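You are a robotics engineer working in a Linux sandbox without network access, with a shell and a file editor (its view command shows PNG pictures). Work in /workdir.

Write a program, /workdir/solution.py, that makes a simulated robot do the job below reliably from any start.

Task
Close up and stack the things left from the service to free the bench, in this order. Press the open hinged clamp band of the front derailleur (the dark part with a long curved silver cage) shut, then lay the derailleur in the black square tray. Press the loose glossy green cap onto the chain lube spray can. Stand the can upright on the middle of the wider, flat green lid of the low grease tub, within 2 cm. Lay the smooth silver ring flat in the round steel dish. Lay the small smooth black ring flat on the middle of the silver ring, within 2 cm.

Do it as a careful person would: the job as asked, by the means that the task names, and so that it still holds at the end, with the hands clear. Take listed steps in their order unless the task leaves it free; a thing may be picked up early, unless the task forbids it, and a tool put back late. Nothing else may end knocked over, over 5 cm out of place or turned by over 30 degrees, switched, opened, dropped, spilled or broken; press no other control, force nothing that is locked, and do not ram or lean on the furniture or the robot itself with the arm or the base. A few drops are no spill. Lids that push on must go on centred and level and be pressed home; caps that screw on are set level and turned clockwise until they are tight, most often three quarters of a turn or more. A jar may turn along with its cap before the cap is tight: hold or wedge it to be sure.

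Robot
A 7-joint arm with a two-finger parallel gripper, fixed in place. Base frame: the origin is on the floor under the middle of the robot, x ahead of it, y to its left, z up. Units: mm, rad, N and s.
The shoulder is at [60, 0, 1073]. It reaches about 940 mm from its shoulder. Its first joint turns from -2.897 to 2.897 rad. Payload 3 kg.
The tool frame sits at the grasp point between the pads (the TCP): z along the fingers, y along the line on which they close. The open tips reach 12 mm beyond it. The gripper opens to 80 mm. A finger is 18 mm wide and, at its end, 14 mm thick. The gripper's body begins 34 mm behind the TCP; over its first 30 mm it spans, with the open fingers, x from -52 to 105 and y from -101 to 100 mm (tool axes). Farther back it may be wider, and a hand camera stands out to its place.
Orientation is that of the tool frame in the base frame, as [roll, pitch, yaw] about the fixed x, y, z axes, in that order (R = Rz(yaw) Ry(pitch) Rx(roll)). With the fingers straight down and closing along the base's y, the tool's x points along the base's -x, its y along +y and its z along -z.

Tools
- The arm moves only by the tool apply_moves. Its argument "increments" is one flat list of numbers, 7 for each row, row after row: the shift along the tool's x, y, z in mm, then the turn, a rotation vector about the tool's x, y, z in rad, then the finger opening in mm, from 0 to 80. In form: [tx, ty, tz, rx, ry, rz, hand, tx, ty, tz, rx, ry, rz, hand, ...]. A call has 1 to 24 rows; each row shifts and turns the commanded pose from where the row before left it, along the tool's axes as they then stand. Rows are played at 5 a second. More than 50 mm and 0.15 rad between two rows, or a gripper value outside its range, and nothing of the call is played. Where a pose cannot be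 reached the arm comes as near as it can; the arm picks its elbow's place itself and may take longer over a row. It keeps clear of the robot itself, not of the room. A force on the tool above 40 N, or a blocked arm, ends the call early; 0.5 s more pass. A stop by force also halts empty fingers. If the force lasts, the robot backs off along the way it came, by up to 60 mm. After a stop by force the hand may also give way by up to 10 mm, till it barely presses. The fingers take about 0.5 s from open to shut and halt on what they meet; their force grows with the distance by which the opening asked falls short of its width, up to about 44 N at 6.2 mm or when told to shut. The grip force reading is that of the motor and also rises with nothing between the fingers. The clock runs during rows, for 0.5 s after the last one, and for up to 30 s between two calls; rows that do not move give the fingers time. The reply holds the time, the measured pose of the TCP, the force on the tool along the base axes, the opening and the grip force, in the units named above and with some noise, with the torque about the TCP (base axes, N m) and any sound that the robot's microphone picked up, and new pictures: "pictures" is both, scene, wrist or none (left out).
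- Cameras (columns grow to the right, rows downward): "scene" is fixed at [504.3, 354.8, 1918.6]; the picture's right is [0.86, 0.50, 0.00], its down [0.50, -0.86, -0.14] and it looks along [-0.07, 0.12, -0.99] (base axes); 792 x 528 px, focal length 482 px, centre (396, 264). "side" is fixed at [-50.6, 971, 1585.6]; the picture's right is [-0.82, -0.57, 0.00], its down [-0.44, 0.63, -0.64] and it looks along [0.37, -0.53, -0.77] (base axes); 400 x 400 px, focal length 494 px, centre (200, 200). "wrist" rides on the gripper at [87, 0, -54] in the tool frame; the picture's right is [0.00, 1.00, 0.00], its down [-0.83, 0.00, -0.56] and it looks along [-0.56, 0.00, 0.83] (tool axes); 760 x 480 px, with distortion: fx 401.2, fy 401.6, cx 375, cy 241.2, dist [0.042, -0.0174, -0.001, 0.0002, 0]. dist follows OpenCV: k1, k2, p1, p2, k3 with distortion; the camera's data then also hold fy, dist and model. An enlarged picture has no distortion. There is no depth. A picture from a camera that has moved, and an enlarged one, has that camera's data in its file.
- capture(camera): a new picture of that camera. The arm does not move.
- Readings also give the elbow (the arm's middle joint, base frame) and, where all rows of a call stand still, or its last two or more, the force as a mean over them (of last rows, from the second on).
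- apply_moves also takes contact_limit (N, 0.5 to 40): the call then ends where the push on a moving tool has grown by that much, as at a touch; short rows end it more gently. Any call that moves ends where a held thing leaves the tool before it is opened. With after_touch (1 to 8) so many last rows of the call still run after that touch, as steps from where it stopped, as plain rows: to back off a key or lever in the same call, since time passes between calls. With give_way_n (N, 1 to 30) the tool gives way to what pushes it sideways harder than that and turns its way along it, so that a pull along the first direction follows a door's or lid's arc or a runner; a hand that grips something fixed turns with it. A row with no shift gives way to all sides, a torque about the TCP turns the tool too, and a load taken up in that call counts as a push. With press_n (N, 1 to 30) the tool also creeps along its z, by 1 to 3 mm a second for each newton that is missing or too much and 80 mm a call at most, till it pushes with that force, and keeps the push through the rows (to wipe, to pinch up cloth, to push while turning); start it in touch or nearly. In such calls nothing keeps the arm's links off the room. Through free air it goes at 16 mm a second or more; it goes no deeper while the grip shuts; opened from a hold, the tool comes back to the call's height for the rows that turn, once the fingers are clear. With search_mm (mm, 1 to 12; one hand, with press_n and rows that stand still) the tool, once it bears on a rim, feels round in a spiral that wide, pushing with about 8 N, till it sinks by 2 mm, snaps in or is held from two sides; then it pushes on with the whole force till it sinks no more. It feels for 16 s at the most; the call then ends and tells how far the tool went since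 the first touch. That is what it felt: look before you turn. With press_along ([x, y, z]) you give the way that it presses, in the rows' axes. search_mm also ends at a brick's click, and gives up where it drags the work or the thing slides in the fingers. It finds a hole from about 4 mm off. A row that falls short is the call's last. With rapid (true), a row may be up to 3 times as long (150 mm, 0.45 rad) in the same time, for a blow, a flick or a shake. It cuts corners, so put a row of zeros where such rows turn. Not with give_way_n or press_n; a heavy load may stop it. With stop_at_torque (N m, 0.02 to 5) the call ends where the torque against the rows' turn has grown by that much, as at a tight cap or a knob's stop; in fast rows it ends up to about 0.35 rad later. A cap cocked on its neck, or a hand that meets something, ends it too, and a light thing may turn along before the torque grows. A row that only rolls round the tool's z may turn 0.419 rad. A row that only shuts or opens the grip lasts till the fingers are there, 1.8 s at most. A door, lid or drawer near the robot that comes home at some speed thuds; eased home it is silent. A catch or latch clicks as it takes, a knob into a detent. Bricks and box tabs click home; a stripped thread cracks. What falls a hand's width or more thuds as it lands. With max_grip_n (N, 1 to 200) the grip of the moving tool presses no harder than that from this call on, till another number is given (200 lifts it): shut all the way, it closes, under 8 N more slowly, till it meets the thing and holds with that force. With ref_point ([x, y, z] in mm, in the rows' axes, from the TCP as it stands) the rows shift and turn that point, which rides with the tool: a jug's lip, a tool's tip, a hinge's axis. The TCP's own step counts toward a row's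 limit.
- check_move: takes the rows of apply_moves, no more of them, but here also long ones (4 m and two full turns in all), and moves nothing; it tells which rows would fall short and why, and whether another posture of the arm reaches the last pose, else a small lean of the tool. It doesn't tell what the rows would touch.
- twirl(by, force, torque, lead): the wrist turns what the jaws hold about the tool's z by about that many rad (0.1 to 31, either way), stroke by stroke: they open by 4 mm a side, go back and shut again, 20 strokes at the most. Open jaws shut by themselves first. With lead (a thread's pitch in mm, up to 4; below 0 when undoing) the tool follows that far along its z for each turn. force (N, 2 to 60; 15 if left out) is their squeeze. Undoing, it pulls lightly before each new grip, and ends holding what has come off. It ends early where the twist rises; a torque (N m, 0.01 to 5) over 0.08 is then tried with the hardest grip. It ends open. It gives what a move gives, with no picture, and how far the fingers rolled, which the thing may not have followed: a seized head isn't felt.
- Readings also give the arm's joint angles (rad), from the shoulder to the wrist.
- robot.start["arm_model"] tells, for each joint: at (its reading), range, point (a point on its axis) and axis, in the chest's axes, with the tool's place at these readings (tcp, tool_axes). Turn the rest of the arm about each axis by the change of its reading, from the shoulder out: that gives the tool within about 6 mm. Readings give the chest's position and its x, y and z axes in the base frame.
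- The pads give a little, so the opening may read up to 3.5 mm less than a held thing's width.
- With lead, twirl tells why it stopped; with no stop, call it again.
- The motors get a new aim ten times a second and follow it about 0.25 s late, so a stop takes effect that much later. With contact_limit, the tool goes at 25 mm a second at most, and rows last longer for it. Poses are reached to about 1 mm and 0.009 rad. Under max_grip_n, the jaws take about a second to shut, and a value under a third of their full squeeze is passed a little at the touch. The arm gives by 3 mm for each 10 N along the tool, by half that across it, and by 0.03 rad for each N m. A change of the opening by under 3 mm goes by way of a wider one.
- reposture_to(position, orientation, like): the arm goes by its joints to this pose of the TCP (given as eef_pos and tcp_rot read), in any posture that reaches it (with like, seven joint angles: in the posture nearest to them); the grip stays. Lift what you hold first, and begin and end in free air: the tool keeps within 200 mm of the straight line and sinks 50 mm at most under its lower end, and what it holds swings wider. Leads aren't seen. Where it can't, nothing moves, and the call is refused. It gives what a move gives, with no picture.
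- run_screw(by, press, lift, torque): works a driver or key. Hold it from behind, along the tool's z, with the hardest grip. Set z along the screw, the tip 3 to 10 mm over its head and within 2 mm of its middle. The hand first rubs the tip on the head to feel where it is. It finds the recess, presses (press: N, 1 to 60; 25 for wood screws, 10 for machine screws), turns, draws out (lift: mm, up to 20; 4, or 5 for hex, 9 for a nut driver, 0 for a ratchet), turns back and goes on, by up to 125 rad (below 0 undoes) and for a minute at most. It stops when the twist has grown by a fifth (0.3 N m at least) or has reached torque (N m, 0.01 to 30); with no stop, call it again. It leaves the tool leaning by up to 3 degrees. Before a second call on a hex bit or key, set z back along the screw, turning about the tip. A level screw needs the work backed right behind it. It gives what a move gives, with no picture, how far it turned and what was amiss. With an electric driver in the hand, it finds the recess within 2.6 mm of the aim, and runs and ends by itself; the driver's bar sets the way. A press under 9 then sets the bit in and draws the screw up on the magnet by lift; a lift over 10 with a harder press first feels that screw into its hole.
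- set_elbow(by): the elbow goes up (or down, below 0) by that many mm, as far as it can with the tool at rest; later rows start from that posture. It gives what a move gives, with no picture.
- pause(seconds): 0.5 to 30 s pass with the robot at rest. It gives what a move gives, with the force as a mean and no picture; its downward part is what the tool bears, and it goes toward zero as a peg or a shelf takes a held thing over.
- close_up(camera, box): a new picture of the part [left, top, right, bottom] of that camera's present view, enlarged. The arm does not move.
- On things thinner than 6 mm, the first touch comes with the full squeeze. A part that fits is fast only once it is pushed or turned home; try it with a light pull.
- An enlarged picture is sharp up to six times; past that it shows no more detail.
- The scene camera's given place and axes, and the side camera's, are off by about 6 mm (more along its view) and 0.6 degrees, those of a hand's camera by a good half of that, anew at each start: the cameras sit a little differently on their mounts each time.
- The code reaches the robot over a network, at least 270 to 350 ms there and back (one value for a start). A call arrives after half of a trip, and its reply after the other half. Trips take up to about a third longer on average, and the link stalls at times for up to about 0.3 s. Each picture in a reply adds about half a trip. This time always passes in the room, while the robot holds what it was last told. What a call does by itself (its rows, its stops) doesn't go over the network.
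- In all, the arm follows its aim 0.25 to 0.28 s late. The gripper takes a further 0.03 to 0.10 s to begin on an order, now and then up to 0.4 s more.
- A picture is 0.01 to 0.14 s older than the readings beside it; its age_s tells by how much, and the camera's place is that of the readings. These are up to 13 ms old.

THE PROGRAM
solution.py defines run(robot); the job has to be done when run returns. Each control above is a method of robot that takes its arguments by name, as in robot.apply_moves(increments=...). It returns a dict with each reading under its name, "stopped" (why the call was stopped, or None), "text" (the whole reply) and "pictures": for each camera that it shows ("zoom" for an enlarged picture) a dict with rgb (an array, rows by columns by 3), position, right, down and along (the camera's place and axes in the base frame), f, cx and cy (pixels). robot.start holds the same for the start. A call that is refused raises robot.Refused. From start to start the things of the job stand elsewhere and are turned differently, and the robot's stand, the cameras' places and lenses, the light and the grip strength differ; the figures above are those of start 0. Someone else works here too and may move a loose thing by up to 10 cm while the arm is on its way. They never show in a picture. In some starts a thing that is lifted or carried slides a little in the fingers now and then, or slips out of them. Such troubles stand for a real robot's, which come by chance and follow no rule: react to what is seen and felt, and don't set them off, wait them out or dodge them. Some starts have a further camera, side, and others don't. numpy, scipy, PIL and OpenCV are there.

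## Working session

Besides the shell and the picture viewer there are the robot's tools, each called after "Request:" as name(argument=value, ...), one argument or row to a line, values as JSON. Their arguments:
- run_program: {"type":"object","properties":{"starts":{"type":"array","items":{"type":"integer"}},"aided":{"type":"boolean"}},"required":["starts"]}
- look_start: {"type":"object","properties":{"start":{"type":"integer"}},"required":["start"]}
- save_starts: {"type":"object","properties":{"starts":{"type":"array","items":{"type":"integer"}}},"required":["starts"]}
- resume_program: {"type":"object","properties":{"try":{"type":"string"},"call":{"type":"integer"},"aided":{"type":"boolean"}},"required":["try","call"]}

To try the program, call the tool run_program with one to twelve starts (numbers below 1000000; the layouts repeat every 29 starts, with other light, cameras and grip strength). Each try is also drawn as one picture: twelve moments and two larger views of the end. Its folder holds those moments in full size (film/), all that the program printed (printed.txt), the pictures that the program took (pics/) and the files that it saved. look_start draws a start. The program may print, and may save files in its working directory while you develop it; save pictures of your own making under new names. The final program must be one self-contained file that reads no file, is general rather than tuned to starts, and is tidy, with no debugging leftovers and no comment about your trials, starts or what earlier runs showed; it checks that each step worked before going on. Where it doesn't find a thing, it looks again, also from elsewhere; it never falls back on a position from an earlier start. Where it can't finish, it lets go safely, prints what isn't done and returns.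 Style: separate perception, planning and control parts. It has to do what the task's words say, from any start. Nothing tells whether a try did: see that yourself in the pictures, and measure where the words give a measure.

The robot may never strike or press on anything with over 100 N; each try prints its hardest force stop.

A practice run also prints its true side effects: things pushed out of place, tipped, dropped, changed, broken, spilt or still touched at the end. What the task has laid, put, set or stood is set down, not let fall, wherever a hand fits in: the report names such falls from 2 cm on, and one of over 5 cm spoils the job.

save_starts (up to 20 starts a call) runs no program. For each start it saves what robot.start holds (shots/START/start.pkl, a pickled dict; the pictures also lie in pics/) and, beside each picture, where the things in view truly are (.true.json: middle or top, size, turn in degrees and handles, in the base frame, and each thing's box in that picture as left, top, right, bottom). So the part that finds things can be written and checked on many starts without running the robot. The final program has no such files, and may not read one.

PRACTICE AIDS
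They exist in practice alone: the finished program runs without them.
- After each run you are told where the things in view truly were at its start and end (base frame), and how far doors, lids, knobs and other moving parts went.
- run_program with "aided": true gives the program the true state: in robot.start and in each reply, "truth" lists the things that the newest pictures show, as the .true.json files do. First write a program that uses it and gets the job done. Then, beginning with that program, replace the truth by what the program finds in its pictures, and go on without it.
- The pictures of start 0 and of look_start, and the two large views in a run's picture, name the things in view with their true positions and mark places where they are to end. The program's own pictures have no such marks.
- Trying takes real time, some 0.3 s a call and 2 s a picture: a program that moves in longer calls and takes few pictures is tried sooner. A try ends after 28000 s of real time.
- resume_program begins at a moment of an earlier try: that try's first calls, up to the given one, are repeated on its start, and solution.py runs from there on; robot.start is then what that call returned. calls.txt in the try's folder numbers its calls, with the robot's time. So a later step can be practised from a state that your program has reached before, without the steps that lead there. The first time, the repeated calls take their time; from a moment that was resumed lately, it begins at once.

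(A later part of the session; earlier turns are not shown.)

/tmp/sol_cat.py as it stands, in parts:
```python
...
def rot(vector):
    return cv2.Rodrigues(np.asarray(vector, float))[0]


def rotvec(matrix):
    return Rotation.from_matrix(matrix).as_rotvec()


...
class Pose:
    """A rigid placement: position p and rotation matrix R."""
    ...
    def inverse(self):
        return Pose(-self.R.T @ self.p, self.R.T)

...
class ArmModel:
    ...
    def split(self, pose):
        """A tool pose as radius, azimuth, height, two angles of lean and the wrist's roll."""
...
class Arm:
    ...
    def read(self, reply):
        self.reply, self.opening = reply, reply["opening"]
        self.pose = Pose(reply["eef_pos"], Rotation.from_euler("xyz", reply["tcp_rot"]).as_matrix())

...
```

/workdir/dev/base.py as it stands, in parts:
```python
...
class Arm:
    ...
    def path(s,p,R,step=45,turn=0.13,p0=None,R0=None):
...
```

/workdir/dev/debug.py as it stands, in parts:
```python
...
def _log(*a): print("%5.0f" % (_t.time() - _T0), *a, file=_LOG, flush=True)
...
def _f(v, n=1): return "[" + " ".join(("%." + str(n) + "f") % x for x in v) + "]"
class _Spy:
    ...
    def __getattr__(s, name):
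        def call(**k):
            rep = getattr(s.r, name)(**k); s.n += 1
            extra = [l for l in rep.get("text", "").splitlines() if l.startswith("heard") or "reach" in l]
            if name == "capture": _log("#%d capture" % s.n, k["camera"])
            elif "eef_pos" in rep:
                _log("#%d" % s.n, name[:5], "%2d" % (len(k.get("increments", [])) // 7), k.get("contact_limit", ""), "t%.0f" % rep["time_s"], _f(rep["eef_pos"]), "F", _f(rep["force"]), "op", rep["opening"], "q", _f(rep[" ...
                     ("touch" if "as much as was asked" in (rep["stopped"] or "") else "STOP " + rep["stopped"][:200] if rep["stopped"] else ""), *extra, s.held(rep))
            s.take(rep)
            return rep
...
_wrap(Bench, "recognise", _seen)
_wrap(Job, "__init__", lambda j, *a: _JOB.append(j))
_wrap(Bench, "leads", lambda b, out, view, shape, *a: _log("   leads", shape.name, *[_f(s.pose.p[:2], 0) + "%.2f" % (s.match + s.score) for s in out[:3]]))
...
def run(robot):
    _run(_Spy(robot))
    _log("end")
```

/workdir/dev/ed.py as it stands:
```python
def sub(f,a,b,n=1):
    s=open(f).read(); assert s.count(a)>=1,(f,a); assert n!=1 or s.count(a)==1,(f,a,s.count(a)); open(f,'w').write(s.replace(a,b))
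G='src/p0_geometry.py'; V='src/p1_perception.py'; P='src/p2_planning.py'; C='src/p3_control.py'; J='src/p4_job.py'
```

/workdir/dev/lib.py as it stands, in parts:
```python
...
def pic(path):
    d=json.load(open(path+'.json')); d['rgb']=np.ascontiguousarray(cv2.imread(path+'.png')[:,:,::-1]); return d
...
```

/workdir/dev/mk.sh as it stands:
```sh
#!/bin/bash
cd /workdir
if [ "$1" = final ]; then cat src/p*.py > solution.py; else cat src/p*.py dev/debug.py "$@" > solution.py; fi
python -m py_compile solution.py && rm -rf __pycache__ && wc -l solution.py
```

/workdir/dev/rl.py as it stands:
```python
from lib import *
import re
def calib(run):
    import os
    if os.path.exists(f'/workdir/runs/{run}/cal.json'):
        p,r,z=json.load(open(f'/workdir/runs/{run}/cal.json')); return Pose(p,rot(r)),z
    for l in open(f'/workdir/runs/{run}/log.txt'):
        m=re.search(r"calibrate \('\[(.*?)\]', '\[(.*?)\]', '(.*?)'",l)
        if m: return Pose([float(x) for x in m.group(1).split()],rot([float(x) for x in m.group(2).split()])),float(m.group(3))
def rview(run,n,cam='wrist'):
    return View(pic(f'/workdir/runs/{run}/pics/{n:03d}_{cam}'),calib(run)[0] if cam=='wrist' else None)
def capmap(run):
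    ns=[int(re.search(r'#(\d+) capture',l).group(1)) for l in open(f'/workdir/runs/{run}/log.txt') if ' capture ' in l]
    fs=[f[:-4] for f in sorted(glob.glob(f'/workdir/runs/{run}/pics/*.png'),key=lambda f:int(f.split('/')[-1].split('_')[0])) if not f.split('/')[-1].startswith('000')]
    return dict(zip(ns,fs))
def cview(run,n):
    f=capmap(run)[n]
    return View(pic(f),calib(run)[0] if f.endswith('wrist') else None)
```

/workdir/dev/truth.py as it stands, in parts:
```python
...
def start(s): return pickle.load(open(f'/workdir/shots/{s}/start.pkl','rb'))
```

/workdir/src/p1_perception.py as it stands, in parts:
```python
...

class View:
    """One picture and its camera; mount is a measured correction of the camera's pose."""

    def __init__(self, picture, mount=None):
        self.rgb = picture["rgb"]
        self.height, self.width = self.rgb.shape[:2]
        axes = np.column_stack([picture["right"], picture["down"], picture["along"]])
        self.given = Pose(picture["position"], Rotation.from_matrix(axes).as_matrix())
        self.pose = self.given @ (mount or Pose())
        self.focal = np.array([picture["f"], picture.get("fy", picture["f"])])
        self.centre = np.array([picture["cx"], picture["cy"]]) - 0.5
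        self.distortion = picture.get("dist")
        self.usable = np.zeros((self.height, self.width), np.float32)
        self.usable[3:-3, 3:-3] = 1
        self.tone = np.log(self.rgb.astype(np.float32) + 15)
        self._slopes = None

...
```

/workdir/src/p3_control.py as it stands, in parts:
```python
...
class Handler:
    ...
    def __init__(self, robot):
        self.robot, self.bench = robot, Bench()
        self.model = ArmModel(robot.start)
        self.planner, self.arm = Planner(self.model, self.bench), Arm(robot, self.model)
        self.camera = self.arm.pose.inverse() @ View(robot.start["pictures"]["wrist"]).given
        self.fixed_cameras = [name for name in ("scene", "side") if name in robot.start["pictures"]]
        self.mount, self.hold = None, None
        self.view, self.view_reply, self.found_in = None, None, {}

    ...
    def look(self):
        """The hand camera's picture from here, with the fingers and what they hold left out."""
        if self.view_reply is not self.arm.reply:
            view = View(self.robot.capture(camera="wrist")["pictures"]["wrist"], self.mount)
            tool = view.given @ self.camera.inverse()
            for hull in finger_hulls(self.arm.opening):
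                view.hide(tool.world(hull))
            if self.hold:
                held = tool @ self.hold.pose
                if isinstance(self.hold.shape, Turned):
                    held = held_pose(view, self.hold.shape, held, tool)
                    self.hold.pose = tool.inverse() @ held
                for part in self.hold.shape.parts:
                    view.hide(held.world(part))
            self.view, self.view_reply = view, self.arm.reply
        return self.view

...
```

```bash
cd /workdir && python - <<'E'
import sys; sys.path.insert(0,'dev')
from ed import *
sub(V,'''class View:
    """One picture and its camera; mount is a measured correction of the camera's pose."""

    def __init__(self, picture, mount=None):
        self.rgb = picture["rgb"]
        self.height, self.width = self.rgb.shape[:2]
        axes = np.column_stack([picture["right"], picture["down"], picture["along"]])
        self.given = Pose(picture["position"], Rotation.from_matrix(axes).as_matrix())
''','''def camera_pose(picture):
    axes = np.column_stack([picture["right"], picture["down"], picture["along"]])
    return Pose(picture["position"], Rotation.from_matrix(axes).as_matrix())


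class View:
    """One picture and its camera's pose as given; mount is a measured correction of that pose."""

    def __init__(self, picture, given=None, mount=None):
        self.rgb = picture["rgb"]
        self.height, self.width = self.rgb.shape[:2]
        self.given = given or camera_pose(picture)
''')
sub(C,'''self.arm.pose.inverse() @ View(robot.start["pictures"]["wrist"]).given''','''self.arm.pose.inverse() @ camera_pose(robot.start["pictures"]["wrist"])''')
sub(C,'''        """The hand camera's picture from here, with the fingers and what they hold left out."""
        if self.view_reply is not self.arm.reply:
            view = View(self.robot.capture(camera="wrist")["pictures"]["wrist"], self.mount)
            tool = view.given @ self.camera.inverse()
''','''        """The hand camera's picture from here, with the fingers and what they hold left out.

        The camera's place is reckoned from the tool's reading, so that sight and moves agree.
        """
        if self.view_reply is not self.arm.reply:
            reply = self.robot.capture(camera="wrist")
            picture = reply["pictures"]["wrist"]
            tool = Pose(reply["eef_pos"], camera_pose(picture).R @ self.camera.R.T)
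            view = View(picture, tool @ self.camera, self.mount)
''')
sub('dev/debug.py','''_log("#%d capture" % s.n, k["camera"])''','''_log("#%d capture" % s.n, k["camera"], "eef", _f(rep["eef_pos"]))''')
s=open('dev/rl.py').read()
i=s.index('def rview'); j=s.index('def capmap'); s=s[:i]+s[j:]
s=s[:s.index('def cview')]+'''def run_cam(run):
    from truth import start
    d=pic(f'/workdir/runs/{run}/pics/000_wrist'); s=int(run.split('start')[1])
    m=[re.search(r'camera \\[(.*?)\\] \\[(.*?)\\]',l) for l in open(f'/workdir/runs/{run}/log.txt') if ' camera [' in l]
    if m: return Pose([float(x) for x in m[0].group(1).split()],rot([float(x) for x in m[0].group(2).split()]))
def cview(run,n,with_tool=False):
    f=capmap(run)[n]; d=pic(f)
    if not f.endswith('wrist'): return View(d)
    cam=run_cam(run); given=tool=None
    if cam:
        l=[l for l in open(f'/workdir/runs/{run}/log.txt') if f'#{n} capture' in l][0]
        tool=Pose([float(x) for x in re.search(r'eef \\[(.*?)\\]',l).group(1).split()],camera_pose(d).R@cam.R.T); given=tool@cam
    v=View(d,given,calib(run)[0]); v.tool=tool
    return v
'''
open('dev/rl.py','w').write(s)
sub('dev/debug.py','''lambda j, *a: _JOB.append(j))''','''lambda j, *a: (_JOB.append(j), _log("   camera", _f(j.handler.camera.p, 2), _f(rotvec(j.handler.camera.R), 5))))''')
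E
dev/mk.sh
```

```text
1665 solution.py
```

Request:
run_program(
  starts=[17,18,19,20,21,22],
  aided=true,
)

```text
start 17: the program crashed; ended at 32 s after 5 calls; force stops 0; side effects: none; picture: runs/017_start17/film.png
truly, at the start (base frame, mm): derailleur clamp band middle [645.0, -97.0, 798.0], turned to 100.0 degrees (shut 0.0, open 100.0); front derailleur middle [619.0, -61.0, 778.0], turned 75.0 degrees; gear tray top [758.0, -247.0, 763.0], turned -171.0 degrees; chain lube can middle [507.0, 692.0, 841.0], turned 7.0 degrees; grease tub lid middle [645.0, 410.0, 802.0], turned -90.0 degrees; headset cup middle [466.0, 20.0, 766.0], turned -166.0 degrees; parts dish top [550.0, 260.0, 774.0], turned -95.0 degrees; headset spacer middle [467.0, 94.0, 765.0], turned -174.0 degrees; derailleur cable arm middle [548.0, -10.0, 798.0], turned to -0.0 degrees (shut 0.0, open 25.0); derailleur cage middle [642.0, -32.0, 802.0], slid to -0.0 (shut 0.0, open 12.0); steel parts dish middle [550.0, 260.0, 781.0], turned -95.0 degrees
truly, at the end (base frame, mm): derailleur clamp band middle [645.0, -97.0, 798.0], turned to 100.0 degrees (shut 0.0, open 100.0); front derailleur middle [619.0, -61.0, 778.0], turned 75.0 degrees; gear tray top [758.0, -247.0, 763.0], turned -171.0 degrees; chain lube can middle [507.0, 692.0, 841.0], turned 7.0 degrees; grease tub lid middle [645.0, 410.0, 802.0], turned -90.0 degrees; headset cup middle [466.0, 20.0, 766.0], turned -166.0 degrees; parts dish top [550.0, 260.0, 774.0], turned -95.0 degrees; headset spacer middle [467.0, 94.0, 765.0], turned -174.0 degrees; derailleur cage middle [642.0, -32.0, 802.0], slid to -0.0 (shut 0.0, open 12.0); derailleur cable arm middle [548.0, -10.0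, 798.0], turned to -0.0 degrees (shut 0.0, open 25.0); 16-tooth sprocket middle [780.0, -10.0, 761.0], turned -90.0 degrees; jockey wheel middle [721.0, -192.0, 767.0], turned -50.0 degrees; worn brake pad middle [776.0, 107.0, 765.0], turned -100.0 degrees; jockey wheel middle [789.0, -175.0, 767.0], turned -70.0 degrees; gear tray middle [758.0, -247.0, 777.0], turned -171.0 degrees; new brake pad middle [835.0, 106.0, 765.0], turned -91.0 degrees
truly, parts that move: derailleur clamp band turns from 0 (shut) to 100 (open) degrees: 100 at the start, 100 to 100 on the way, 100 at the end; derailleur cable arm turns from 0 (shut) to 25 (open) degrees: -0 at the start, -0 to -0 on the way, -0 at the end; derailleur cage slides from 0 (shut) to 12 (open) mm: -0 at the start, -0 to -0 on the way, -0 at the end
Traceback (most recent call last):
  File "solution.py", line 1664, in run
    _run(_Spy(robot))
    ~~~~^^^^^^^^^^^^^
  File "solution.py", line 1587, in run
    job.work()
    ~~~~~~~~^^
  File "solution.py", line 1570, in work
    self.handler.survey([DERAILLEUR, TRAY, CAN, CAP, TUB, SILVER_RING, DISH, BLACK_RING])
    ~~~~~~~~~~~~~~~~~~~^^^^^^^^^^^^^^^^^^^^^^^^^^^^^^^^^^^^^^^^^^^^^^^^^^^^^^^^^^^^^^^^^^
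  File "solution.py", line 1263, in survey
    views.append(self.look())
                 ~~~~~~~~~^^
  File "solution.py", line 1224, in look
    reply = self.robot.capture(camera="wrist")
  File "solution.py", line 1629, in call
    if name == "capture": _log("#%d capture" % s.n, k["camera"], "eef", _f(rep["eef_pos"]))
                                                                           ~~~^^^^^^^^^^^
KeyError: 'eef_pos'

start 18: the program crashed; ended at 30 s after 4 calls; force stops 0; side effects: none; picture: runs/017_start18/film.png
truly, at the start (base frame, mm): derailleur clamp band middle [622.0, -94.0, 798.0], turned to 100.0 degrees (shut 0.0, open 100.0); front derailleur middle [661.0, -72.0, 778.0], turned -23.0 degrees; gear tray top [708.0, -276.0, 763.0], turned -6.0 degrees; chain lube can middle [470.0, 571.0, 841.0], turned -88.0 degrees; grease tub lid middle [645.0, 410.0, 802.0], turned -90.0 degrees; headset cup middle [476.0, 66.0, 766.0], turned 44.0 degrees; parts dish top [605.0, 240.0, 774.0], turned -90.0 degrees; headset spacer middle [483.0, 270.0, 765.0], turned 31.0 degrees; derailleur cage middle [686.0, -99.0, 802.0], slid to -0.0 (shut 0.0, open 12.0); derailleur cable arm middle [722.0, -9.0, 798.0], turned to -0.0 degrees (shut 0.0, open 25.0)
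truly, at the end (base frame, mm): derailleur clamp band middle [622.0, -94.0, 798.0], turned to 100.0 degrees (shut 0.0, open 100.0); front derailleur middle [661.0, -72.0, 778.0], turned -23.0 degrees; gear tray top [708.0, -276.0, 763.0], turned -6.0 degrees; chain lube can middle [470.0, 571.0, 841.0], turned -88.0 degrees; grease tub lid middle [645.0, 410.0, 802.0], turned -90.0 degrees; headset cup middle [476.0, 66.0, 766.0], turned 44.0 degrees; parts dish top [605.0, 240.0, 774.0], turned -90.0 degrees; headset spacer middle [483.0, 270.0, 765.0], turned 31.0 degrees; lid middle [510.0, 390.0, 783.0], turned -90.0 degrees; grease tub middle [645.0, 410.0, 782.0], turned -90.0 degrees; steel parts dish middle [605.0, 240.0, 781.0], turned -90.0 degrees; tyre lever middle [798.0, 412.0, 764.0], turned -6.0 degrees; tyre lever middle [804.0, 448.0, 764.0], turned 1.0 degrees; left pedal middle [780.0, 230.0, 772.0], turned -78.0 degrees; bell lever middle [776.0, 567.0, 777.0], turned to -0.0 degrees (shut 0.0, open 20.0); tyre lever middle [810.0, 485.0, 764.0], turned 8.0 degrees
truly, parts that move: derailleur clamp band turns from 0 (shut) to 100 (open) degrees: 100 at the start, 100 to 100 on the way, 100 at the end; derailleur cage slides from 0 (shut) to 12 (open) mm: -0 at the start, -0 to -0 on the way, -0 at the end; derailleur cable arm turns from 0 (shut) to 25 (open) degrees: -0 at the start, -0 to -0 on the way, -0 at the end; left pedal spindle turns from 0 (shut) to 360 (open) degrees: -0 at the start, -0 to -0 on the way, -0 at the end; bell lever turns from 0 (shut) to 20 (open) degrees: -0 at the start, -0 to -0 on the way, -0 at the end
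Traceback (most recent call last):
  File "solution.py", line 1664, in run
    _run(_Spy(robot))
    ~~~~^^^^^^^^^^^^^
  File "solution.py", line 1587, in run
    job.work()
    ~~~~~~~~^^
  File "solution.py", line 1570, in work
    self.handler.survey([DERAILLEUR, TRAY, CAN, CAP, TUB, SILVER_RING, DISH, BLACK_RING])
    ~~~~~~~~~~~~~~~~~~~^^^^^^^^^^^^^^^^^^^^^^^^^^^^^^^^^^^^^^^^^^^^^^^^^^^^^^^^^^^^^^^^^^
  File "solution.py", line 1263, in survey
    views.append(self.look())
                 ~~~~~~~~~^^
  File "solution.py", line 1224, in look
    reply = self.robot.capture(camera="wrist")
  File "solution.py", line 1629, in call
    if name == "capture": _log("#%d capture" % s.n, k["camera"], "eef", _f(rep["eef_pos"]))
                                                                           ~~~^^^^^^^^^^^
KeyError: 'eef_pos'

start 19: the program crashed; ended at 35 s after 4 calls; force stops 0; side effects: none; picture: runs/017_start19/film.png
truly, at the start (base frame, mm): derailleur clamp band middle [362.0, -510.0, 798.0], turned to 100.0 degrees (shut 0.0, open 100.0); front derailleur middle [394.0, -540.0, 778.0], turned -94.0 degrees; gear tray top [281.0, -726.0, 763.0], turned 54.0 degrees; chain lube can middle [808.0, 127.0, 841.0], turned 178.0 degrees; grease tub lid middle [711.0, -201.0, 802.0], turned -135.0 degrees; headset cup middle [416.0, -402.0, 766.0], turned -96.0 degrees; parts dish top [456.0, -261.0, 774.0], turned 144.0 degrees; headset spacer middle [320.0, -353.0, 765.0], turned -173.0 degrees; lid middle [601.0, -120.0, 783.0], turned -135.0 degrees; steel parts dish middle [456.0, -261.0, 781.0], turned 144.0 degrees; grease tub middle [711.0, -201.0, 782.0], turned -135.0 degrees
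truly, at the end (base frame, mm): derailleur clamp band middle [362.0, -510.0, 798.0], turned to 100.0 degrees (shut 0.0, open 100.0); front derailleur middle [394.0, -540.0, 778.0], turned -94.0 degrees; gear tray top [281.0, -726.0, 763.0], turned 54.0 degrees; chain lube can middle [808.0, 127.0, 841.0], turned 178.0 degrees; grease tub lid middle [711.0, -201.0, 802.0], turned -135.0 degrees; headset cup middle [416.0, -402.0, 766.0], turned -96.0 degrees; parts dish top [456.0, -261.0, 774.0], turned 144.0 degrees; headset spacer middle [320.0, -353.0, 765.0], turned -173.0 degrees; lid middle [601.0, -120.0, 783.0], turned -135.0 degrees; grease tub middle [711.0, -201.0, 782.0], turned -135.0 degrees; steel parts dish middle [456.0, -261.0, 781.0], turned 144.0 degrees; tyre lever middle [820.0, -308.0, 764.0], turned -51.0 degrees; left pedal middle [679.0, -424.0, 772.0], turned -123.0 degrees; tyre lever middle [850.0, -286.0, 764.0], turned -44.0 degrees; bell lever middle [915.0, -183.0, 777.0], turned to -0.0 degrees (shut 0.0, open 20.0)
truly, parts that move: derailleur clamp band turns from 0 (shut) to 100 (open) degrees: 100 at the start, 100 to 100 on the way, 100 at the end; bell lever turns from 0 (shut) to 20 (open) degrees: -0 at the start, -0 to -0 on the way, -0 at the end
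Traceback (most recent call last):
  File "solution.py", line 1664, in run
    _run(_Spy(robot))
    ~~~~^^^^^^^^^^^^^
  File "solution.py", line 1587, in run
    job.work()
    ~~~~~~~~^^
  File "solution.py", line 1570, in work
    self.handler.survey([DERAILLEUR, TRAY, CAN, CAP, TUB, SILVER_RING, DISH, BLACK_RING])
    ~~~~~~~~~~~~~~~~~~~^^^^^^^^^^^^^^^^^^^^^^^^^^^^^^^^^^^^^^^^^^^^^^^^^^^^^^^^^^^^^^^^^^
  File "solution.py", line 1263, in survey
    views.append(self.look())
                 ~~~~~~~~~^^
  File "solution.py", line 1224, in look
    reply = self.robot.capture(camera="wrist")
  File "solution.py", line 1629, in call
    if name == "capture": _log("#%d capture" % s.n, k["camera"], "eef", _f(rep["eef_pos"]))
                                                                           ~~~^^^^^^^^^^^
KeyError: 'eef_pos'

start 20: the program crashed; ended at 34 s after 5 calls; force stops 0; side effects: none; picture: runs/017_start20/film.png
truly, at the start (base frame, mm): derailleur clamp band middle [549.0, 399.0, 798.0], turned to 100.0 degrees (shut 0.0, open 100.0); front derailleur middle [581.0, 430.0, 778.0], turned -8.0 degrees; gear tray top [739.0, 325.0, 763.0], turned -41.0 degrees; chain lube can middle [49.0, 690.0, 841.0], turned 146.0 degrees; grease tub lid middle [237.0, 746.0, 802.0], turned -45.0 degrees; headset cup middle [481.0, 542.0, 766.0], turned 149.0 degrees; parts dish top [357.0, 599.0, 774.0], turned 34.0 degrees; headset spacer middle [407.0, 374.0, 765.0], turned 54.0 degrees; lid middle [155.0, 636.0, 783.0], turned -45.0 degrees; steel parts dish middle [357.0, 599.0, 781.0], turned 34.0 degrees; grease tub middle [237.0, 746.0, 782.0], turned -45.0 degrees
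truly, at the end (base frame, mm): derailleur clamp band middle [549.0, 399.0, 798.0], turned to 100.0 degrees (shut 0.0, open 100.0); front derailleur middle [581.0, 430.0, 778.0], turned -8.0 degrees; gear tray top [739.0, 325.0, 763.0], turned -41.0 degrees; chain lube can middle [49.0, 690.0, 841.0], turned 146.0 degrees; grease tub lid middle [237.0, 746.0, 802.0], turned -45.0 degrees; headset cup middle [481.0, 542.0, 766.0], turned 149.0 degrees; parts dish top [357.0, 599.0, 774.0], turned 34.0 degrees; headset spacer middle [407.0, 374.0, 765.0], turned 54.0 degrees; derailleur cage middle [613.0, 411.0, 802.0], slid to -0.0 (shut 0.0, open 12.0); steel parts dish middle [357.0, 599.0, 781.0], turned 34.0 degrees; derailleur cable arm middle [624.0, 507.0, 798.0], turned to -0.0 degrees (shut 0.0, open 25.0); jockey wheel middle [664.0, 303.0, 767.0], turned 59.0 degrees; worn brake pad middle [543.0, 625.0, 765.0], turned -55.0 degrees; lid middle [155.0, 636.0, 783.0], turned -45.0 degrees; 16-tooth sprocket middle [629.0, 545.0, 761.0], turned -45.0 degrees; left pedal spindle middle [506.0, 684.0, 772.0], turned to -0.0 degrees (shut 0.0, open 360.0)
truly, parts that move: derailleur clamp band turns from 0 (shut) to 100 (open) degrees: 100 at the start, 100 to 100 on the way, 100 at the end; derailleur cage slides from 0 (shut) to 12 (open) mm: -0 at the start, -0 to -0 on the way, -0 at the end; derailleur cable arm turns from 0 (shut) to 25 (open) degrees: -0 at the start, -0 to -0 on the way, -0 at the end; left pedal spindle turns from 0 (shut) to 360 (open) degrees: -0 at the start, -0 to -0 on the way, -0 at the end
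Traceback (most recent call last):
  File "solution.py", line 1664, in run
    _run(_Spy(robot))
    ~~~~^^^^^^^^^^^^^
  File "solution.py", line 1587, in run
    job.work()
    ~~~~~~~~^^
  File "solution.py", line 1570, in work
    self.handler.survey([DERAILLEUR, TRAY, CAN, CAP, TUB, SILVER_RING, DISH, BLACK_RING])
    ~~~~~~~~~~~~~~~~~~~^^^^^^^^^^^^^^^^^^^^^^^^^^^^^^^^^^^^^^^^^^^^^^^^^^^^^^^^^^^^^^^^^^
  File "solution.py", line 1263, in survey
    views.append(self.look())
                 ~~~~~~~~~^^
  File "solution.py", line 1224, in look
    reply = self.robot.capture(camera="wrist")
  File "solution.py", line 1629, in call
    if name == "capture": _log("#%d capture" % s.n, k["camera"], "eef", _f(rep["eef_pos"]))
                                                                           ~~~^^^^^^^^^^^
KeyError: 'eef_pos'

start 21: the program crashed; ended at 29 s after 4 calls; force stops 0; side effects: none; picture: runs/017_start21/film.png
truly, at the start (base frame, mm): derailleur clamp band middle [636.0, 207.0, 798.0], turned to 100.0 degrees (shut 0.0, open 100.0); front derailleur middle [679.0, 216.0, 778.0], turned -40.0 degrees; gear tray top [857.0, 174.0, 763.0], turned 125.0 degrees; chain lube can middle [108.0, 746.0, 841.0], turned 31.0 degrees; grease tub lid middle [343.0, 569.0, 802.0], turned -45.0 degrees; headset cup middle [550.0, 337.0, 766.0], turned -132.0 degrees; parts dish top [392.0, 392.0, 774.0], turned -141.0 degrees; headset spacer middle [580.0, 146.0, 765.0], turned 4.0 degrees; derailleur cage middle [695.0, 183.0, 802.0], slid to -0.0 (shut 0.0, open 12.0)
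truly, at the end (base frame, mm): derailleur clamp band middle [636.0, 207.0, 798.0], turned to 100.0 degrees (shut 0.0, open 100.0); front derailleur middle [679.0, 216.0, 778.0], turned -40.0 degrees; gear tray top [857.0, 174.0, 763.0], turned 125.0 degrees; chain lube can middle [108.0, 746.0, 841.0], turned 31.0 degrees; grease tub lid middle [343.0, 569.0, 802.0], turned -45.0 degrees; headset cup middle [550.0, 337.0, 766.0], turned -132.0 degrees; parts dish top [392.0, 392.0, 774.0], turned -141.0 degrees; headset spacer middle [580.0, 146.0, 765.0], turned 4.0 degrees; derailleur cage middle [695.0, 183.0, 802.0], slid to -0.0 (shut 0.0, open 12.0); derailleur cable arm middle [756.0, 258.0, 798.0], turned to -0.0 degrees (shut 0.0, open 25.0); steel parts dish middle [392.0, 392.0, 781.0], turned -141.0 degrees; 16-tooth sprocket middle [735.0, 368.0, 761.0], turned -45.0 degrees; worn brake pad middle [650.0, 448.0, 765.0], turned -55.0 degrees; gear tray middle [857.0, 174.0, 777.0], turned 125.0 degrees; left pedal spindle middle [613.0, 507.0, 772.0], turned to -0.0 degrees (shut 0.0, open 360.0); new brake pad middle [692.0, 488.0, 765.0], turned -46.0 degrees
truly, parts that move: derailleur clamp band turns from 0 (shut) to 100 (open) degrees: 100 at the start, 100 to 100 on the way, 100 at the end; derailleur cage slides from 0 (shut) to 12 (open) mm: -0 at the start, -0 to -0 on the way, -0 at the end; derailleur cable arm turns from 0 (shut) to 25 (open) degrees: -0 at the start, -0 to -0 on the way, -0 at the end; left pedal spindle turns from 0 (shut) to 360 (open) degrees: -0 at the start, -0 to -0 on the way, -0 at the end
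Traceback (most recent call last):
  File "solution.py", line 1664, in run
    _run(_Spy(robot))
    ~~~~^^^^^^^^^^^^^
  File "solution.py", line 1587, in run
    job.work()
    ~~~~~~~~^^
  File "solution.py", line 1570, in work
    self.handler.survey([DERAILLEUR, TRAY, CAN, CAP, TUB, SILVER_RING, DISH, BLACK_RING])
    ~~~~~~~~~~~~~~~~~~~^^^^^^^^^^^^^^^^^^^^^^^^^^^^^^^^^^^^^^^^^^^^^^^^^^^^^^^^^^^^^^^^^^
  File "solution.py", line 1263, in survey
    views.append(self.look())
                 ~~~~~~~~~^^
  File "solution.py", line 1224, in look
    reply = self.robot.capture(camera="wrist")
  File "solution.py", line 1629, in call
    if name == "capture": _log("#%d capture" % s.n, k["camera"], "eef", _f(rep["eef_pos"]))
                                                                           ~~~^^^^^^^^^^^
KeyError: 'eef_pos'

start 22: the program crashed; ended at 33 s after 4 calls; force stops 0; side effects: none; picture: runs/017_start22/film.png
truly, at the start (base frame, mm): derailleur clamp band middle [686.0, -60.0, 798.0], turned to 100.0 degrees (shut 0.0, open 100.0); front derailleur middle [727.0, -77.0, 778.0], turned -74.0 degrees; gear tray top [765.0, -307.0, 763.0], turned -116.0 degrees; chain lube can middle [544.0, 648.0, 841.0], turned 155.0 degrees; grease tub lid middle [695.0, 360.0, 802.0], turned -90.0 degrees; headset cup middle [548.0, -53.0, 766.0], turned 136.0 degrees; parts dish top [653.0, 157.0, 774.0], turned -86.0 degrees; headset spacer middle [521.0, 109.0, 765.0], turned -127.0 degrees; derailleur cage middle [723.0, -113.0, 802.0], slid to -0.0 (shut 0.0, open 12.0); steel parts dish middle [653.0, 157.0, 781.0], turned -86.0 degrees; jockey wheel middle [724.0, -240.0, 767.0], turned -16.0 degrees; derailleur cable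 arm middle [815.0, -85.0, 798.0], turned to -0.0 degrees (shut 0.0, open 25.0); jockey wheel middle [699.0, -306.0, 767.0], turned 4.0 degrees
truly, at the end (base frame, mm): derailleur clamp band middle [686.0, -60.0, 798.0], turned to 100.0 degrees (shut 0.0, open 100.0); front derailleur middle [727.0, -77.0, 778.0], turned -74.0 degrees; gear tray top [765.0, -307.0, 763.0], turned -116.0 degrees; chain lube can middle [544.0, 648.0, 841.0], turned 155.0 degrees; grease tub lid middle [695.0, 360.0, 802.0], turned -90.0 degrees; headset cup middle [548.0, -53.0, 766.0], turned 136.0 degrees; parts dish top [653.0, 157.0, 774.0], turned -86.0 degrees; headset spacer middle [521.0, 109.0, 765.0], turned -127.0 degrees; lid middle [560.0, 340.0, 783.0], turned -90.0 degrees; grease tub middle [695.0, 360.0, 782.0], turned -90.0 degrees; steel parts dish middle [653.0, 157.0, 781.0], turned -86.0 degrees; tyre lever middle [848.0, 362.0, 764.0], turned -6.0 degrees; left pedal middle [830.0, 180.0, 772.0], turned -78.0 degrees; tyre lever middle [854.0, 398.0, 764.0], turned 1.0 degrees; bell lever middle [826.0, 517.0, 777.0], turned to -0.0 degrees (shut 0.0, open 20.0); tyre lever middle [860.0, 435.0, 764.0], turned 8.0 degrees
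truly, parts that move: derailleur clamp band turns from 0 (shut) to 100 (open) degrees: 100 at the start, 100 to 100 on the way, 100 at the end; derailleur cage slides from 0 (shut) to 12 (open) mm: -0 at the start, -0 to -0 on the way, -0 at the end; derailleur cable arm turns from 0 (shut) to 25 (open) degrees: -0 at the start, -0 to -0 on the way, -0 at the end; left pedal spindle turns from 0 (shut) to 360 (open) degrees: -0 at the start, -0 to -0 on the way, -0 at the end; bell lever turns from 0 (shut) to 20 (open) degrees: -0 at the start, -0 to -0 on the way, -0 at the end
Traceback (most recent call last):
  File "solution.py", line 1664, in run
    _run(_Spy(robot))
    ~~~~^^^^^^^^^^^^^
  File "solution.py", line 1587, in run
    job.work()
    ~~~~~~~~^^
  File "solution.py", line 1570, in work
    self.handler.survey([DERAILLEUR, TRAY, CAN, CAP, TUB, SILVER_RING, DISH, BLACK_RING])
    ~~~~~~~~~~~~~~~~~~~^^^^^^^^^^^^^^^^^^^^^^^^^^^^^^^^^^^^^^^^^^^^^^^^^^^^^^^^^^^^^^^^^^
  File "solution.py", line 1263, in survey
    views.append(self.look())
                 ~~~~~~~~~^^
  File "solution.py", line 1224, in look
    reply = self.robot.capture(camera="wrist")
  File "solution.py", line 1629, in call
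    if name == "capture": _log("#%d capture" % s.n, k["camera"], "eef", _f(rep["eef_pos"]))
                                                                           ~~~^^^^^^^^^^^
KeyError: 'eef_pos'
```

```bash
cd /workdir && python - <<'E'
import sys; sys.path.insert(0,'dev')
from ed import *
sub(C,'''            reply = self.robot.capture(camera="wrist")
            picture = reply["pictures"]["wrist"]
            tool = Pose(reply["eef_pos"], camera_pose(picture).R @ self.camera.R.T)
''','''            picture = self.robot.capture(camera="wrist")["pictures"]["wrist"]
            tool = Pose(self.arm.pose.p, camera_pose(picture).R @ self.camera.R.T)
''')
sub('dev/debug.py','''"eef", _f(rep["eef_pos"]))''','''"eef", _f(_JOB[0].arm.pose.p))''')
E
rm -rf runs/017_*; dev/mk.sh
```

```text
1664 solution.py
```

Request:
run_program(
  starts=[17],
  aided=true,
)

```text
start 17: the program ran to its end; ended at 474 s after 198 calls; force stops 0; side effects: none; picture: runs/018_start17/film.png
truly, at the start (base frame, mm): derailleur clamp band middle [645.0, -97.0, 798.0], turned to 100.0 degrees (shut 0.0, open 100.0); front derailleur middle [619.0, -61.0, 778.0], turned 75.0 degrees; gear tray top [758.0, -247.0, 763.0], turned -171.0 degrees; chain lube can middle [507.0, 692.0, 841.0], turned 7.0 degrees; grease tub lid middle [645.0, 410.0, 802.0], turned -90.0 degrees; headset cup middle [466.0, 20.0, 766.0], turned -166.0 degrees; parts dish top [550.0, 260.0, 774.0], turned -95.0 degrees; headset spacer middle [467.0, 94.0, 765.0], turned -174.0 degrees; derailleur cable arm middle [548.0, -10.0, 798.0], turned to -0.0 degrees (shut 0.0, open 25.0); derailleur cage middle [642.0, -32.0, 802.0], slid to -0.0 (shut 0.0, open 12.0); steel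 parts dish middle [550.0, 260.0, 781.0], turned -95.0 degrees
truly, at the end (base frame, mm): derailleur clamp band middle [758.0, -271.0, 790.0], turned to 0.2 degrees (shut 0.0, open 100.0); front derailleur middle [768.0, -246.0, 782.0], turned 70.0 degrees; gear tray top [758.0, -247.0, 763.0], turned -171.0 degrees; chain lube can middle [647.0, 408.0, 890.0], turned -23.0 degrees; grease tub lid middle [645.0, 410.0, 802.0], turned -90.0 degrees; headset cup middle [551.0, 260.0, 780.0], turned -136.0 degrees; parts dish top [550.0, 260.0, 774.0], turned -95.0 degrees; headset spacer middle [551.0, 261.0, 791.0], turned -145.0 degrees; lid middle [647.0, 408.0, 962.0], turned -30.0 degrees; grease tub middle [645.0, 410.0, 782.0], turned -90.0 degrees; tyre lever middle [798.0, 412.0, 764.0], turned -6.0 degrees; steel parts dish middle [550.0, 260.0, 781.0], turned -95.0 degrees; tyre lever middle [804.0, 449.0, 764.0], turned 1.0 degrees; left pedal middle [780.0, 230.0, 772.0], turned -78.0 degrees; tyre lever middle [810.0, 485.0, 764.0], turned 8.0 degrees; bell lever middle [776.0, 568.0, 777.0], turned to -0.0 degrees (shut 0.0, open 20.0)
truly, parts that move: derailleur clamp band turns from 0 (shut) to 100 (open) degrees: 100 at the start, -0 to 100 on the way, 0.2 at the end; derailleur cable arm turns from 0 (shut) to 25 (open) degrees: -0 at the start, -0 to -0 on the way, -0 at the end; derailleur cage slides from 0 (shut) to 12 (open) mm: -0 at the start, -0 to -0 on the way, -0 at the end; kickstand foot slides from 0 (shut) to 40 (open) mm: 0 at the start, 0 to 0 on the way, 0 at the end; kickstand lock collar turns from 0 (shut) to 180 (open) degrees: -0 at the start, -0 to -0 on the way, -0 at the end; kickstand leg turns from 0 (shut) to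 85 (open) degrees: 0 at the start, 0 to 0 on the way, 0 at the end; bell lever turns from 0 (shut) to 20 (open) degrees: -0 at the start, -0 to -0 on the way, -0 at the end; lamp key slides from 0 (shut) to 2 (open) mm: -0 at the start, -0 to -0 on the way, -0 at the end
All steps are done.
```

```bash
cd /workdir && python dev/sum.py 018 | cut -c1-190; grep -h "calibrate\| held \| seen " runs/018_start17/log.txt | cut -c9-110 | sed 's/yaw.*match/m/' | awk 'NR==1 || /held/ || NR%3==0'
```

```text
== 018_start17
#161   273 #161 set_e 0 t389 [552.1 260.7 1023.7] F [0.0 -0.7 -0.1] op 57.9 out of reach, approached as far as the arm can: row 1
 calibrate ('[2.8 0.8 -1.5]', '[-0.0001 0.0001 -0.0006]', '759.37')
 seen derailleur [619.5 -62.3 759.4] m 0.87 share 0.80 err [0.5 -1.3]
 seen derailleur [620.5 -62.4 759.4] m 0.83 share 1.00 err [0.5 -0.4]
 seen derailleur [768.9 -247.5 762.9] m 0.90 share 1.00 err [0.9 -1.5]
 seen green cap [509.7 390.6 759.4] m 0.94 share 1.00 err [-0.3 0.6]
 held green cap shift [0.0 -0.3 0.0] turn 0.000 match 0.88 -> 0.89
 seen capped spray can [506.6 692.5 759.4] m 0.97 share 0.91 err [-0.4 0.5]
 seen capped spray can [506.4 692.2 759.4] m 0.93 share 1.00 err [-0.6 0.2]
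 held capped spray can shift [-0.0 0.0 0.0] turn 0.000 match 0.84 -> 0.84
 seen capped spray can [646.7 408.5 808.4] m 0.91 share 1.00 err [-0.3 0.5]
 seen silver ring [466.6 20.6 759.4] m 0.93 share 1.00 err [0.6 0.6]
 held silver ring shift [-0.0 -0.3 0.0] turn 0.000 match 0.69 -> 0.72
 seen silver ring [551.2 260.6 772.6] m 0.86 share 1.00 err [0.2 0.6]
 seen black ring [467.8 93.7 759.4] m 0.96 share 1.00 err [0.8 -0.3]
 held black ring shift [-0.0 -0.5 0.0] turn 0.000 match 0.88 -> 0.85
 seen black ring [551.3 261.2 784.4] m 0.96 share 1.00 err [0.3 0.2]
 seen capped spray can [647.2 409.0 808.4] m 0.93 share 1.00 err [0.2 1.0]
```

```bash
cd /workdir && for r in 011_start3 012_start7 016_start9; do echo == $r; grep -n -B4 -A1 "left the tool" runs/$r/log.txt | grep -v "PRINT\|plan\|^--" | sed 's/F \[[^]]*\]//; s/q \[[^]]*\]//; s/stopped in row/row/; s/the held thing left the tool; the commanded pose is now the measured one/LEFT/' | cut -d' ' -f3- | tr -s ' ' | cut -c1-150; grep -A3 "left the tool" runs/$r/log.txt | grep -i "truth" | cut -c1-150; done; grep -h "TRUTH-MOVED lid\|truth lid" runs/011_start3/log.txt | cut -c1-150
```

```text
== 011_start3
558 #235 pause 0 t580 [563.7 671.5 917.9] op 65.3 
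559 #236 apply 5 t582 [564.1 671.7 987.1] op 65.3 
559 truth lid [564.0, 672.0, 984.0] 93.0 tilt 3 was [564.0, 671.0, 914.0]
562 #237 apply 16 t586 [580.3 435.8 988.4] op 0.2 STOP row 16: LEFT heard: thud, thud, thud
565 #238 apply 24 5.0 t592 [581.3 435.1 917.3] op 0.2 
== 012_start7
226 #72 apply 3 t197 [120.6 669.6 787.3] op 65.9 
227 #73 apply 6 t199 [120.5 669.6 802.6] op 65.9 | HELD true-tool [-3 1 4] true-belief [-1 -1 2] tilt 0/0
230 #74 apply 11 t202 [121.4 670.1 965.1] op 65.9 | HELD true-tool [-2 0 3] true-belief [-1 -0 3] tilt 0/0
232 #75 apply 15 t205 [102.1 749.9 965.8] op 0.0 STOP row 10: LEFT heard: thud | HELD true-tool [-59 8 174] true-belief [20 10 -176] tilt 0/6
233 #76 pause 0 t208 [101.8 750.1 966.4] op 0.0 | HELD true-tool [-59 8 175] true-belief [20 10 -177] tilt 0/6
364 #152 apply 3 t366 [423.1 400.8 773.2] op 44.3 
365 #153 apply 6 t369 [423.4 400.9 788.6] op 44.3 | HELD true-tool [1 0 8] true-belief [1 0 2] tilt 0/0
366 #154 apply 5 t370 [422.5 400.2 860.8] op 44.3 | HELD true-tool [1 -1 7] true-belief [1 1 3] tilt 0/0
369 #155 apply 18 t376 [294.5 631.0 862.0] op 0.0 STOP row 18: LEFT | HELD true-tool [2 4 82] true-belief [4 -2 -72] tilt 0/0
370 #156 pause 0 t379 [294.5 631.0 861.9] op 0.0 | HELD true-tool [2 4 82] true-belief [4 -2 -72] tilt 0/0
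== 016_start9
271 #153 apply 5 6.0 t362 [465.7 550.7 774.6] op 57.7 
271 #154 apply 3 t364 [465.7 550.8 774.7] op 44.1 
273 #155 apply 6 t366 [465.8 550.2 789.5] op 44.1 | HELD true-tool [-1 -0 9] true-belief [-0 -0 1] tilt 0/0
274 #156 apply 5 t368 [465.6 551.3 861.7] op 0.0 STOP row 5: LEFT | HELD true-tool [-14 -9 95] true-belief [-2 -8 -86] tilt 0/0
275 #157 pause 0 t371 [465.6 551.3 861.7] op 0.0 | HELD true-tool [-14 -9 95] true-belief [-2 -8 -86] tilt 0/0
297 seen steel dish [349.7 609.8 759.3] yaw 0 tilt 0 match 1.00 share 0.73 err [-0.3 -2.2]
299 #175 apply 2 t408 [351.7 610.7 861.8] op 43.7 | HELD true-tool [-1 0 9] true-belief [1 2 1] tilt 0/0
300 #176 apply 1 t409 [351.9 611.6 864.1] op 43.7 | HELD true-tool [-0 0 9] true-belief [1 2 0] tilt 0/0
302 #177 apply 15 7.0 t413 [351.8 612.5 801.1] op 33.8 | HELD true-tool [-2 0 21] true-belief [1 2 -12] tilt 0/0
303 #178 apply 1 7.0 t414 [351.7 612.3 800.8] op 0.2 STOP row 1: LEFT | HELD true-tool [-2 0 21] true-belief [1 2 -11] tilt 0/0
304 #179 pause 0 t417 [351.7 612.2 800.7] op 0.2 | HELD true-tool [-2 1 21] true-belief [1 2 -11] tilt 0/0
  292       truth lid [561.0, 440.0, 798.0] -90.0 tilt 0 was [560.0, 440.0, 783.0]
  295       truth lid [561.0, 440.0, 962.0] -90.0 tilt 0 was [561.0, 440.0, 798.0]
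  297       truth lid [517.0, 643.0, 961.0] -15.0 tilt 1 was [561.0, 440.0, 962.0]
  302       truth lid [523.0, 648.0, 975.0] -15.0 tilt 3 was [517.0, 643.0, 961.0]
  306       truth lid [524.0, 648.0, 984.0] -15.0 tilt 3 was [523.0, 648.0, 975.0]
  307       truth lid [565.0, 671.0, 985.0] -15.0 tilt 3 was [524.0, 648.0, 984.0]
  308       truth lid [565.0, 670.0, 975.0] -16.0 tilt 3 was [565.0, 671.0, 985.0]
  309       truth lid [565.0, 670.0, 969.0] -15.0 tilt 2 was [565.0, 670.0, 975.0]
  312       truth lid [565.0, 670.0, 939.0] -15.0 tilt 3 was [565.0, 670.0, 969.0]
  314       truth lid [565.0, 671.0, 915.0] -16.0 tilt 3 was [565.0, 670.0, 939.0]
  319       truth lid [565.0, 670.0, 984.0] -15.0 tilt 3 was [565.0, 670.0, 914.0]
  322       truth lid [564.0, 440.0, 985.0] -60.0 tilt 3 was [565.0, 670.0, 984.0]
  323       truth lid [564.0, 439.0, 943.0] -60.0 tilt 3 was [564.0, 440.0, 985.0]
  327       truth lid [564.0, 439.0, 842.0] -60.0 tilt 3 was [564.0, 439.0, 943.0]
  330       truth lid [564.0, 439.0, 787.0] -60.0 tilt 3 was [564.0, 439.0, 842.0]
  330       truth lid [566.0, 438.0, 783.0] -60.0 tilt 0 was [564.0, 439.0, 787.0]
  362       truth lid [567.0, 438.0, 798.0] -60.0 tilt 0 was [566.0, 438.0, 783.0]
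  367       truth lid [566.0, 439.0, 961.0] -60.0 tilt 0 was [567.0, 438.0, 798.0]
  370       truth lid [516.0, 644.0, 961.0] 16.0 tilt 0 was [566.0, 439.0, 961.0]
  377       truth lid [516.0, 644.0, 1023.0] 16.0 tilt 0 was [516.0, 644.0, 961.0]
  378       truth lid [476.0, 621.0, 1020.0] 16.0 tilt 0 was [516.0, 644.0, 1023.0]
  384       truth lid [524.0, 646.0, 1023.0] 16.0 tilt 3 was [476.0, 623.0, 1022.0]
  385       truth lid [525.0, 646.0, 973.0] 16.0 tilt 3 was [524.0, 646.0, 1023.0]
  389       truth lid [525.0, 646.0, 984.0] 16.0 tilt 3 was [525.0, 646.0, 973.0]
  390       truth lid [564.0, 669.0, 983.0] 16.0 tilt 4 was [525.0, 646.0, 984.0]
  391       truth lid [564.0, 670.0, 975.0] 16.0 tilt 3 was [564.0, 669.0, 983.0]
  391       truth lid [565.0, 670.0, 967.0] 16.0 tilt 3 was [564.0, 670.0, 975.0]
  396       truth lid [565.0, 670.0, 937.0] 15.0 tilt 4 was [565.0, 670.0, 966.0]
  399       truth lid [565.0, 670.0, 914.0] 16.0 tilt 3 was [565.0, 670.0, 937.0]
  405       truth lid [565.0, 670.0, 983.0] 17.0 tilt 4 was [565.0, 670.0, 914.0]
  408       truth lid [570.0, 438.0, 985.0] -28.0 tilt 3 was [565.0, 670.0, 983.0]
  410       truth lid [571.0, 436.0, 943.0] -28.0 tilt 3 was [570.0, 438.0, 985.0]
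  416       truth lid [571.0, 439.0, 840.0] -28.0 tilt 3 was [571.0, 436.0, 943.0]
  419       truth lid [570.0, 437.0, 785.0] -28.0 tilt 3 was [571.0, 439.0, 840.0]
  420       truth lid [571.0, 436.0, 783.0] -27.0 tilt 0 was [570.0, 437.0, 785.0]
  449       truth lid [573.0, 437.0, 797.0] -28.0 tilt 0 was [573.0, 437.0, 783.0]
  453       truth lid [573.0, 437.0, 962.0] -28.0 tilt 0 was [573.0, 437.0, 797.0]
  456       truth lid [516.0, 644.0, 960.0] 47.0 tilt 0 was [573.0, 437.0, 962.0]
  460       truth lid [517.0, 643.0, 974.0] 47.0 tilt 0 was [517.0, 644.0, 961.0]
  462       truth lid [531.0, 641.0, 975.0] 62.0 tilt 3 was [517.0, 643.0, 974.0]
  466       truth lid [532.0, 640.0, 985.0] 63.0 tilt 3 was [532.0, 640.0, 974.0]
  467       truth lid [563.0, 672.0, 985.0] 63.0 tilt 3 was [532.0, 640.0, 985.0]
  468       truth lid [565.0, 671.0, 974.0] 63.0 tilt 3 was [563.0, 672.0, 985.0]
  470       truth lid [564.0, 672.0, 967.0] 62.0 tilt 3 was [565.0, 671.0, 974.0]
  476       truth lid [564.0, 670.0, 938.0] 62.0 tilt 3 was [564.0, 672.0, 968.0]
  479       truth lid [563.0, 671.0, 915.0] 62.0 tilt 3 was [564.0, 672.0, 938.0]
  485       truth lid [564.0, 672.0, 984.0] 62.0 tilt 3 was [564.0, 671.0, 914.0]
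  488       truth lid [575.0, 436.0, 985.0] 2.0 tilt 3 was [564.0, 672.0, 984.0]
  489       truth lid [576.0, 436.0, 941.0] 2.0 tilt 3 was [575.0, 436.0, 985.0]
  492       truth lid [576.0, 437.0, 841.0] 3.0 tilt 3 was [576.0, 436.0, 941.0]
  495       truth lid [577.0, 437.0, 786.0] 3.0 tilt 3 was [576.0, 437.0, 841.0]
  496       truth lid [577.0, 436.0, 783.0] 3.0 tilt 0 was [577.0, 437.0, 786.0]
  527       truth lid [578.0, 437.0, 798.0] 3.0 tilt 0 was [578.0, 437.0, 783.0]
  531       truth lid [578.0, 437.0, 962.0] 3.0 tilt 0 was [578.0, 437.0, 798.0]
  535       truth lid [518.0, 645.0, 961.0] 78.0 tilt 0 was [578.0, 437.0, 962.0]
  540       truth lid [517.0, 644.0, 974.0] 78.0 tilt 0 was [517.0, 645.0, 961.0]
  541       truth lid [531.0, 640.0, 974.0] 93.0 tilt 3 was [517.0, 644.0, 974.0]
  545       truth lid [532.0, 640.0, 984.0] 93.0 tilt 3 was [531.0, 640.0, 973.0]
  546       truth lid [564.0, 672.0, 983.0] 93.0 tilt 3 was [532.0, 640.0, 984.0]
  547       truth lid [564.0, 671.0, 974.0] 93.0 tilt 3 was [564.0, 672.0, 983.0]
  548       truth lid [564.0, 672.0, 967.0] 93.0 tilt 3 was [564.0, 671.0, 974.0]
  551       truth lid [564.0, 671.0, 938.0] 93.0 tilt 3 was [564.0, 671.0, 968.0]
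  555       truth lid [564.0, 671.0, 914.0] 93.0 tilt 3 was [564.0, 671.0, 938.0]
  559       truth lid [564.0, 672.0, 984.0] 93.0 tilt 3 was [564.0, 671.0, 914.0]
```

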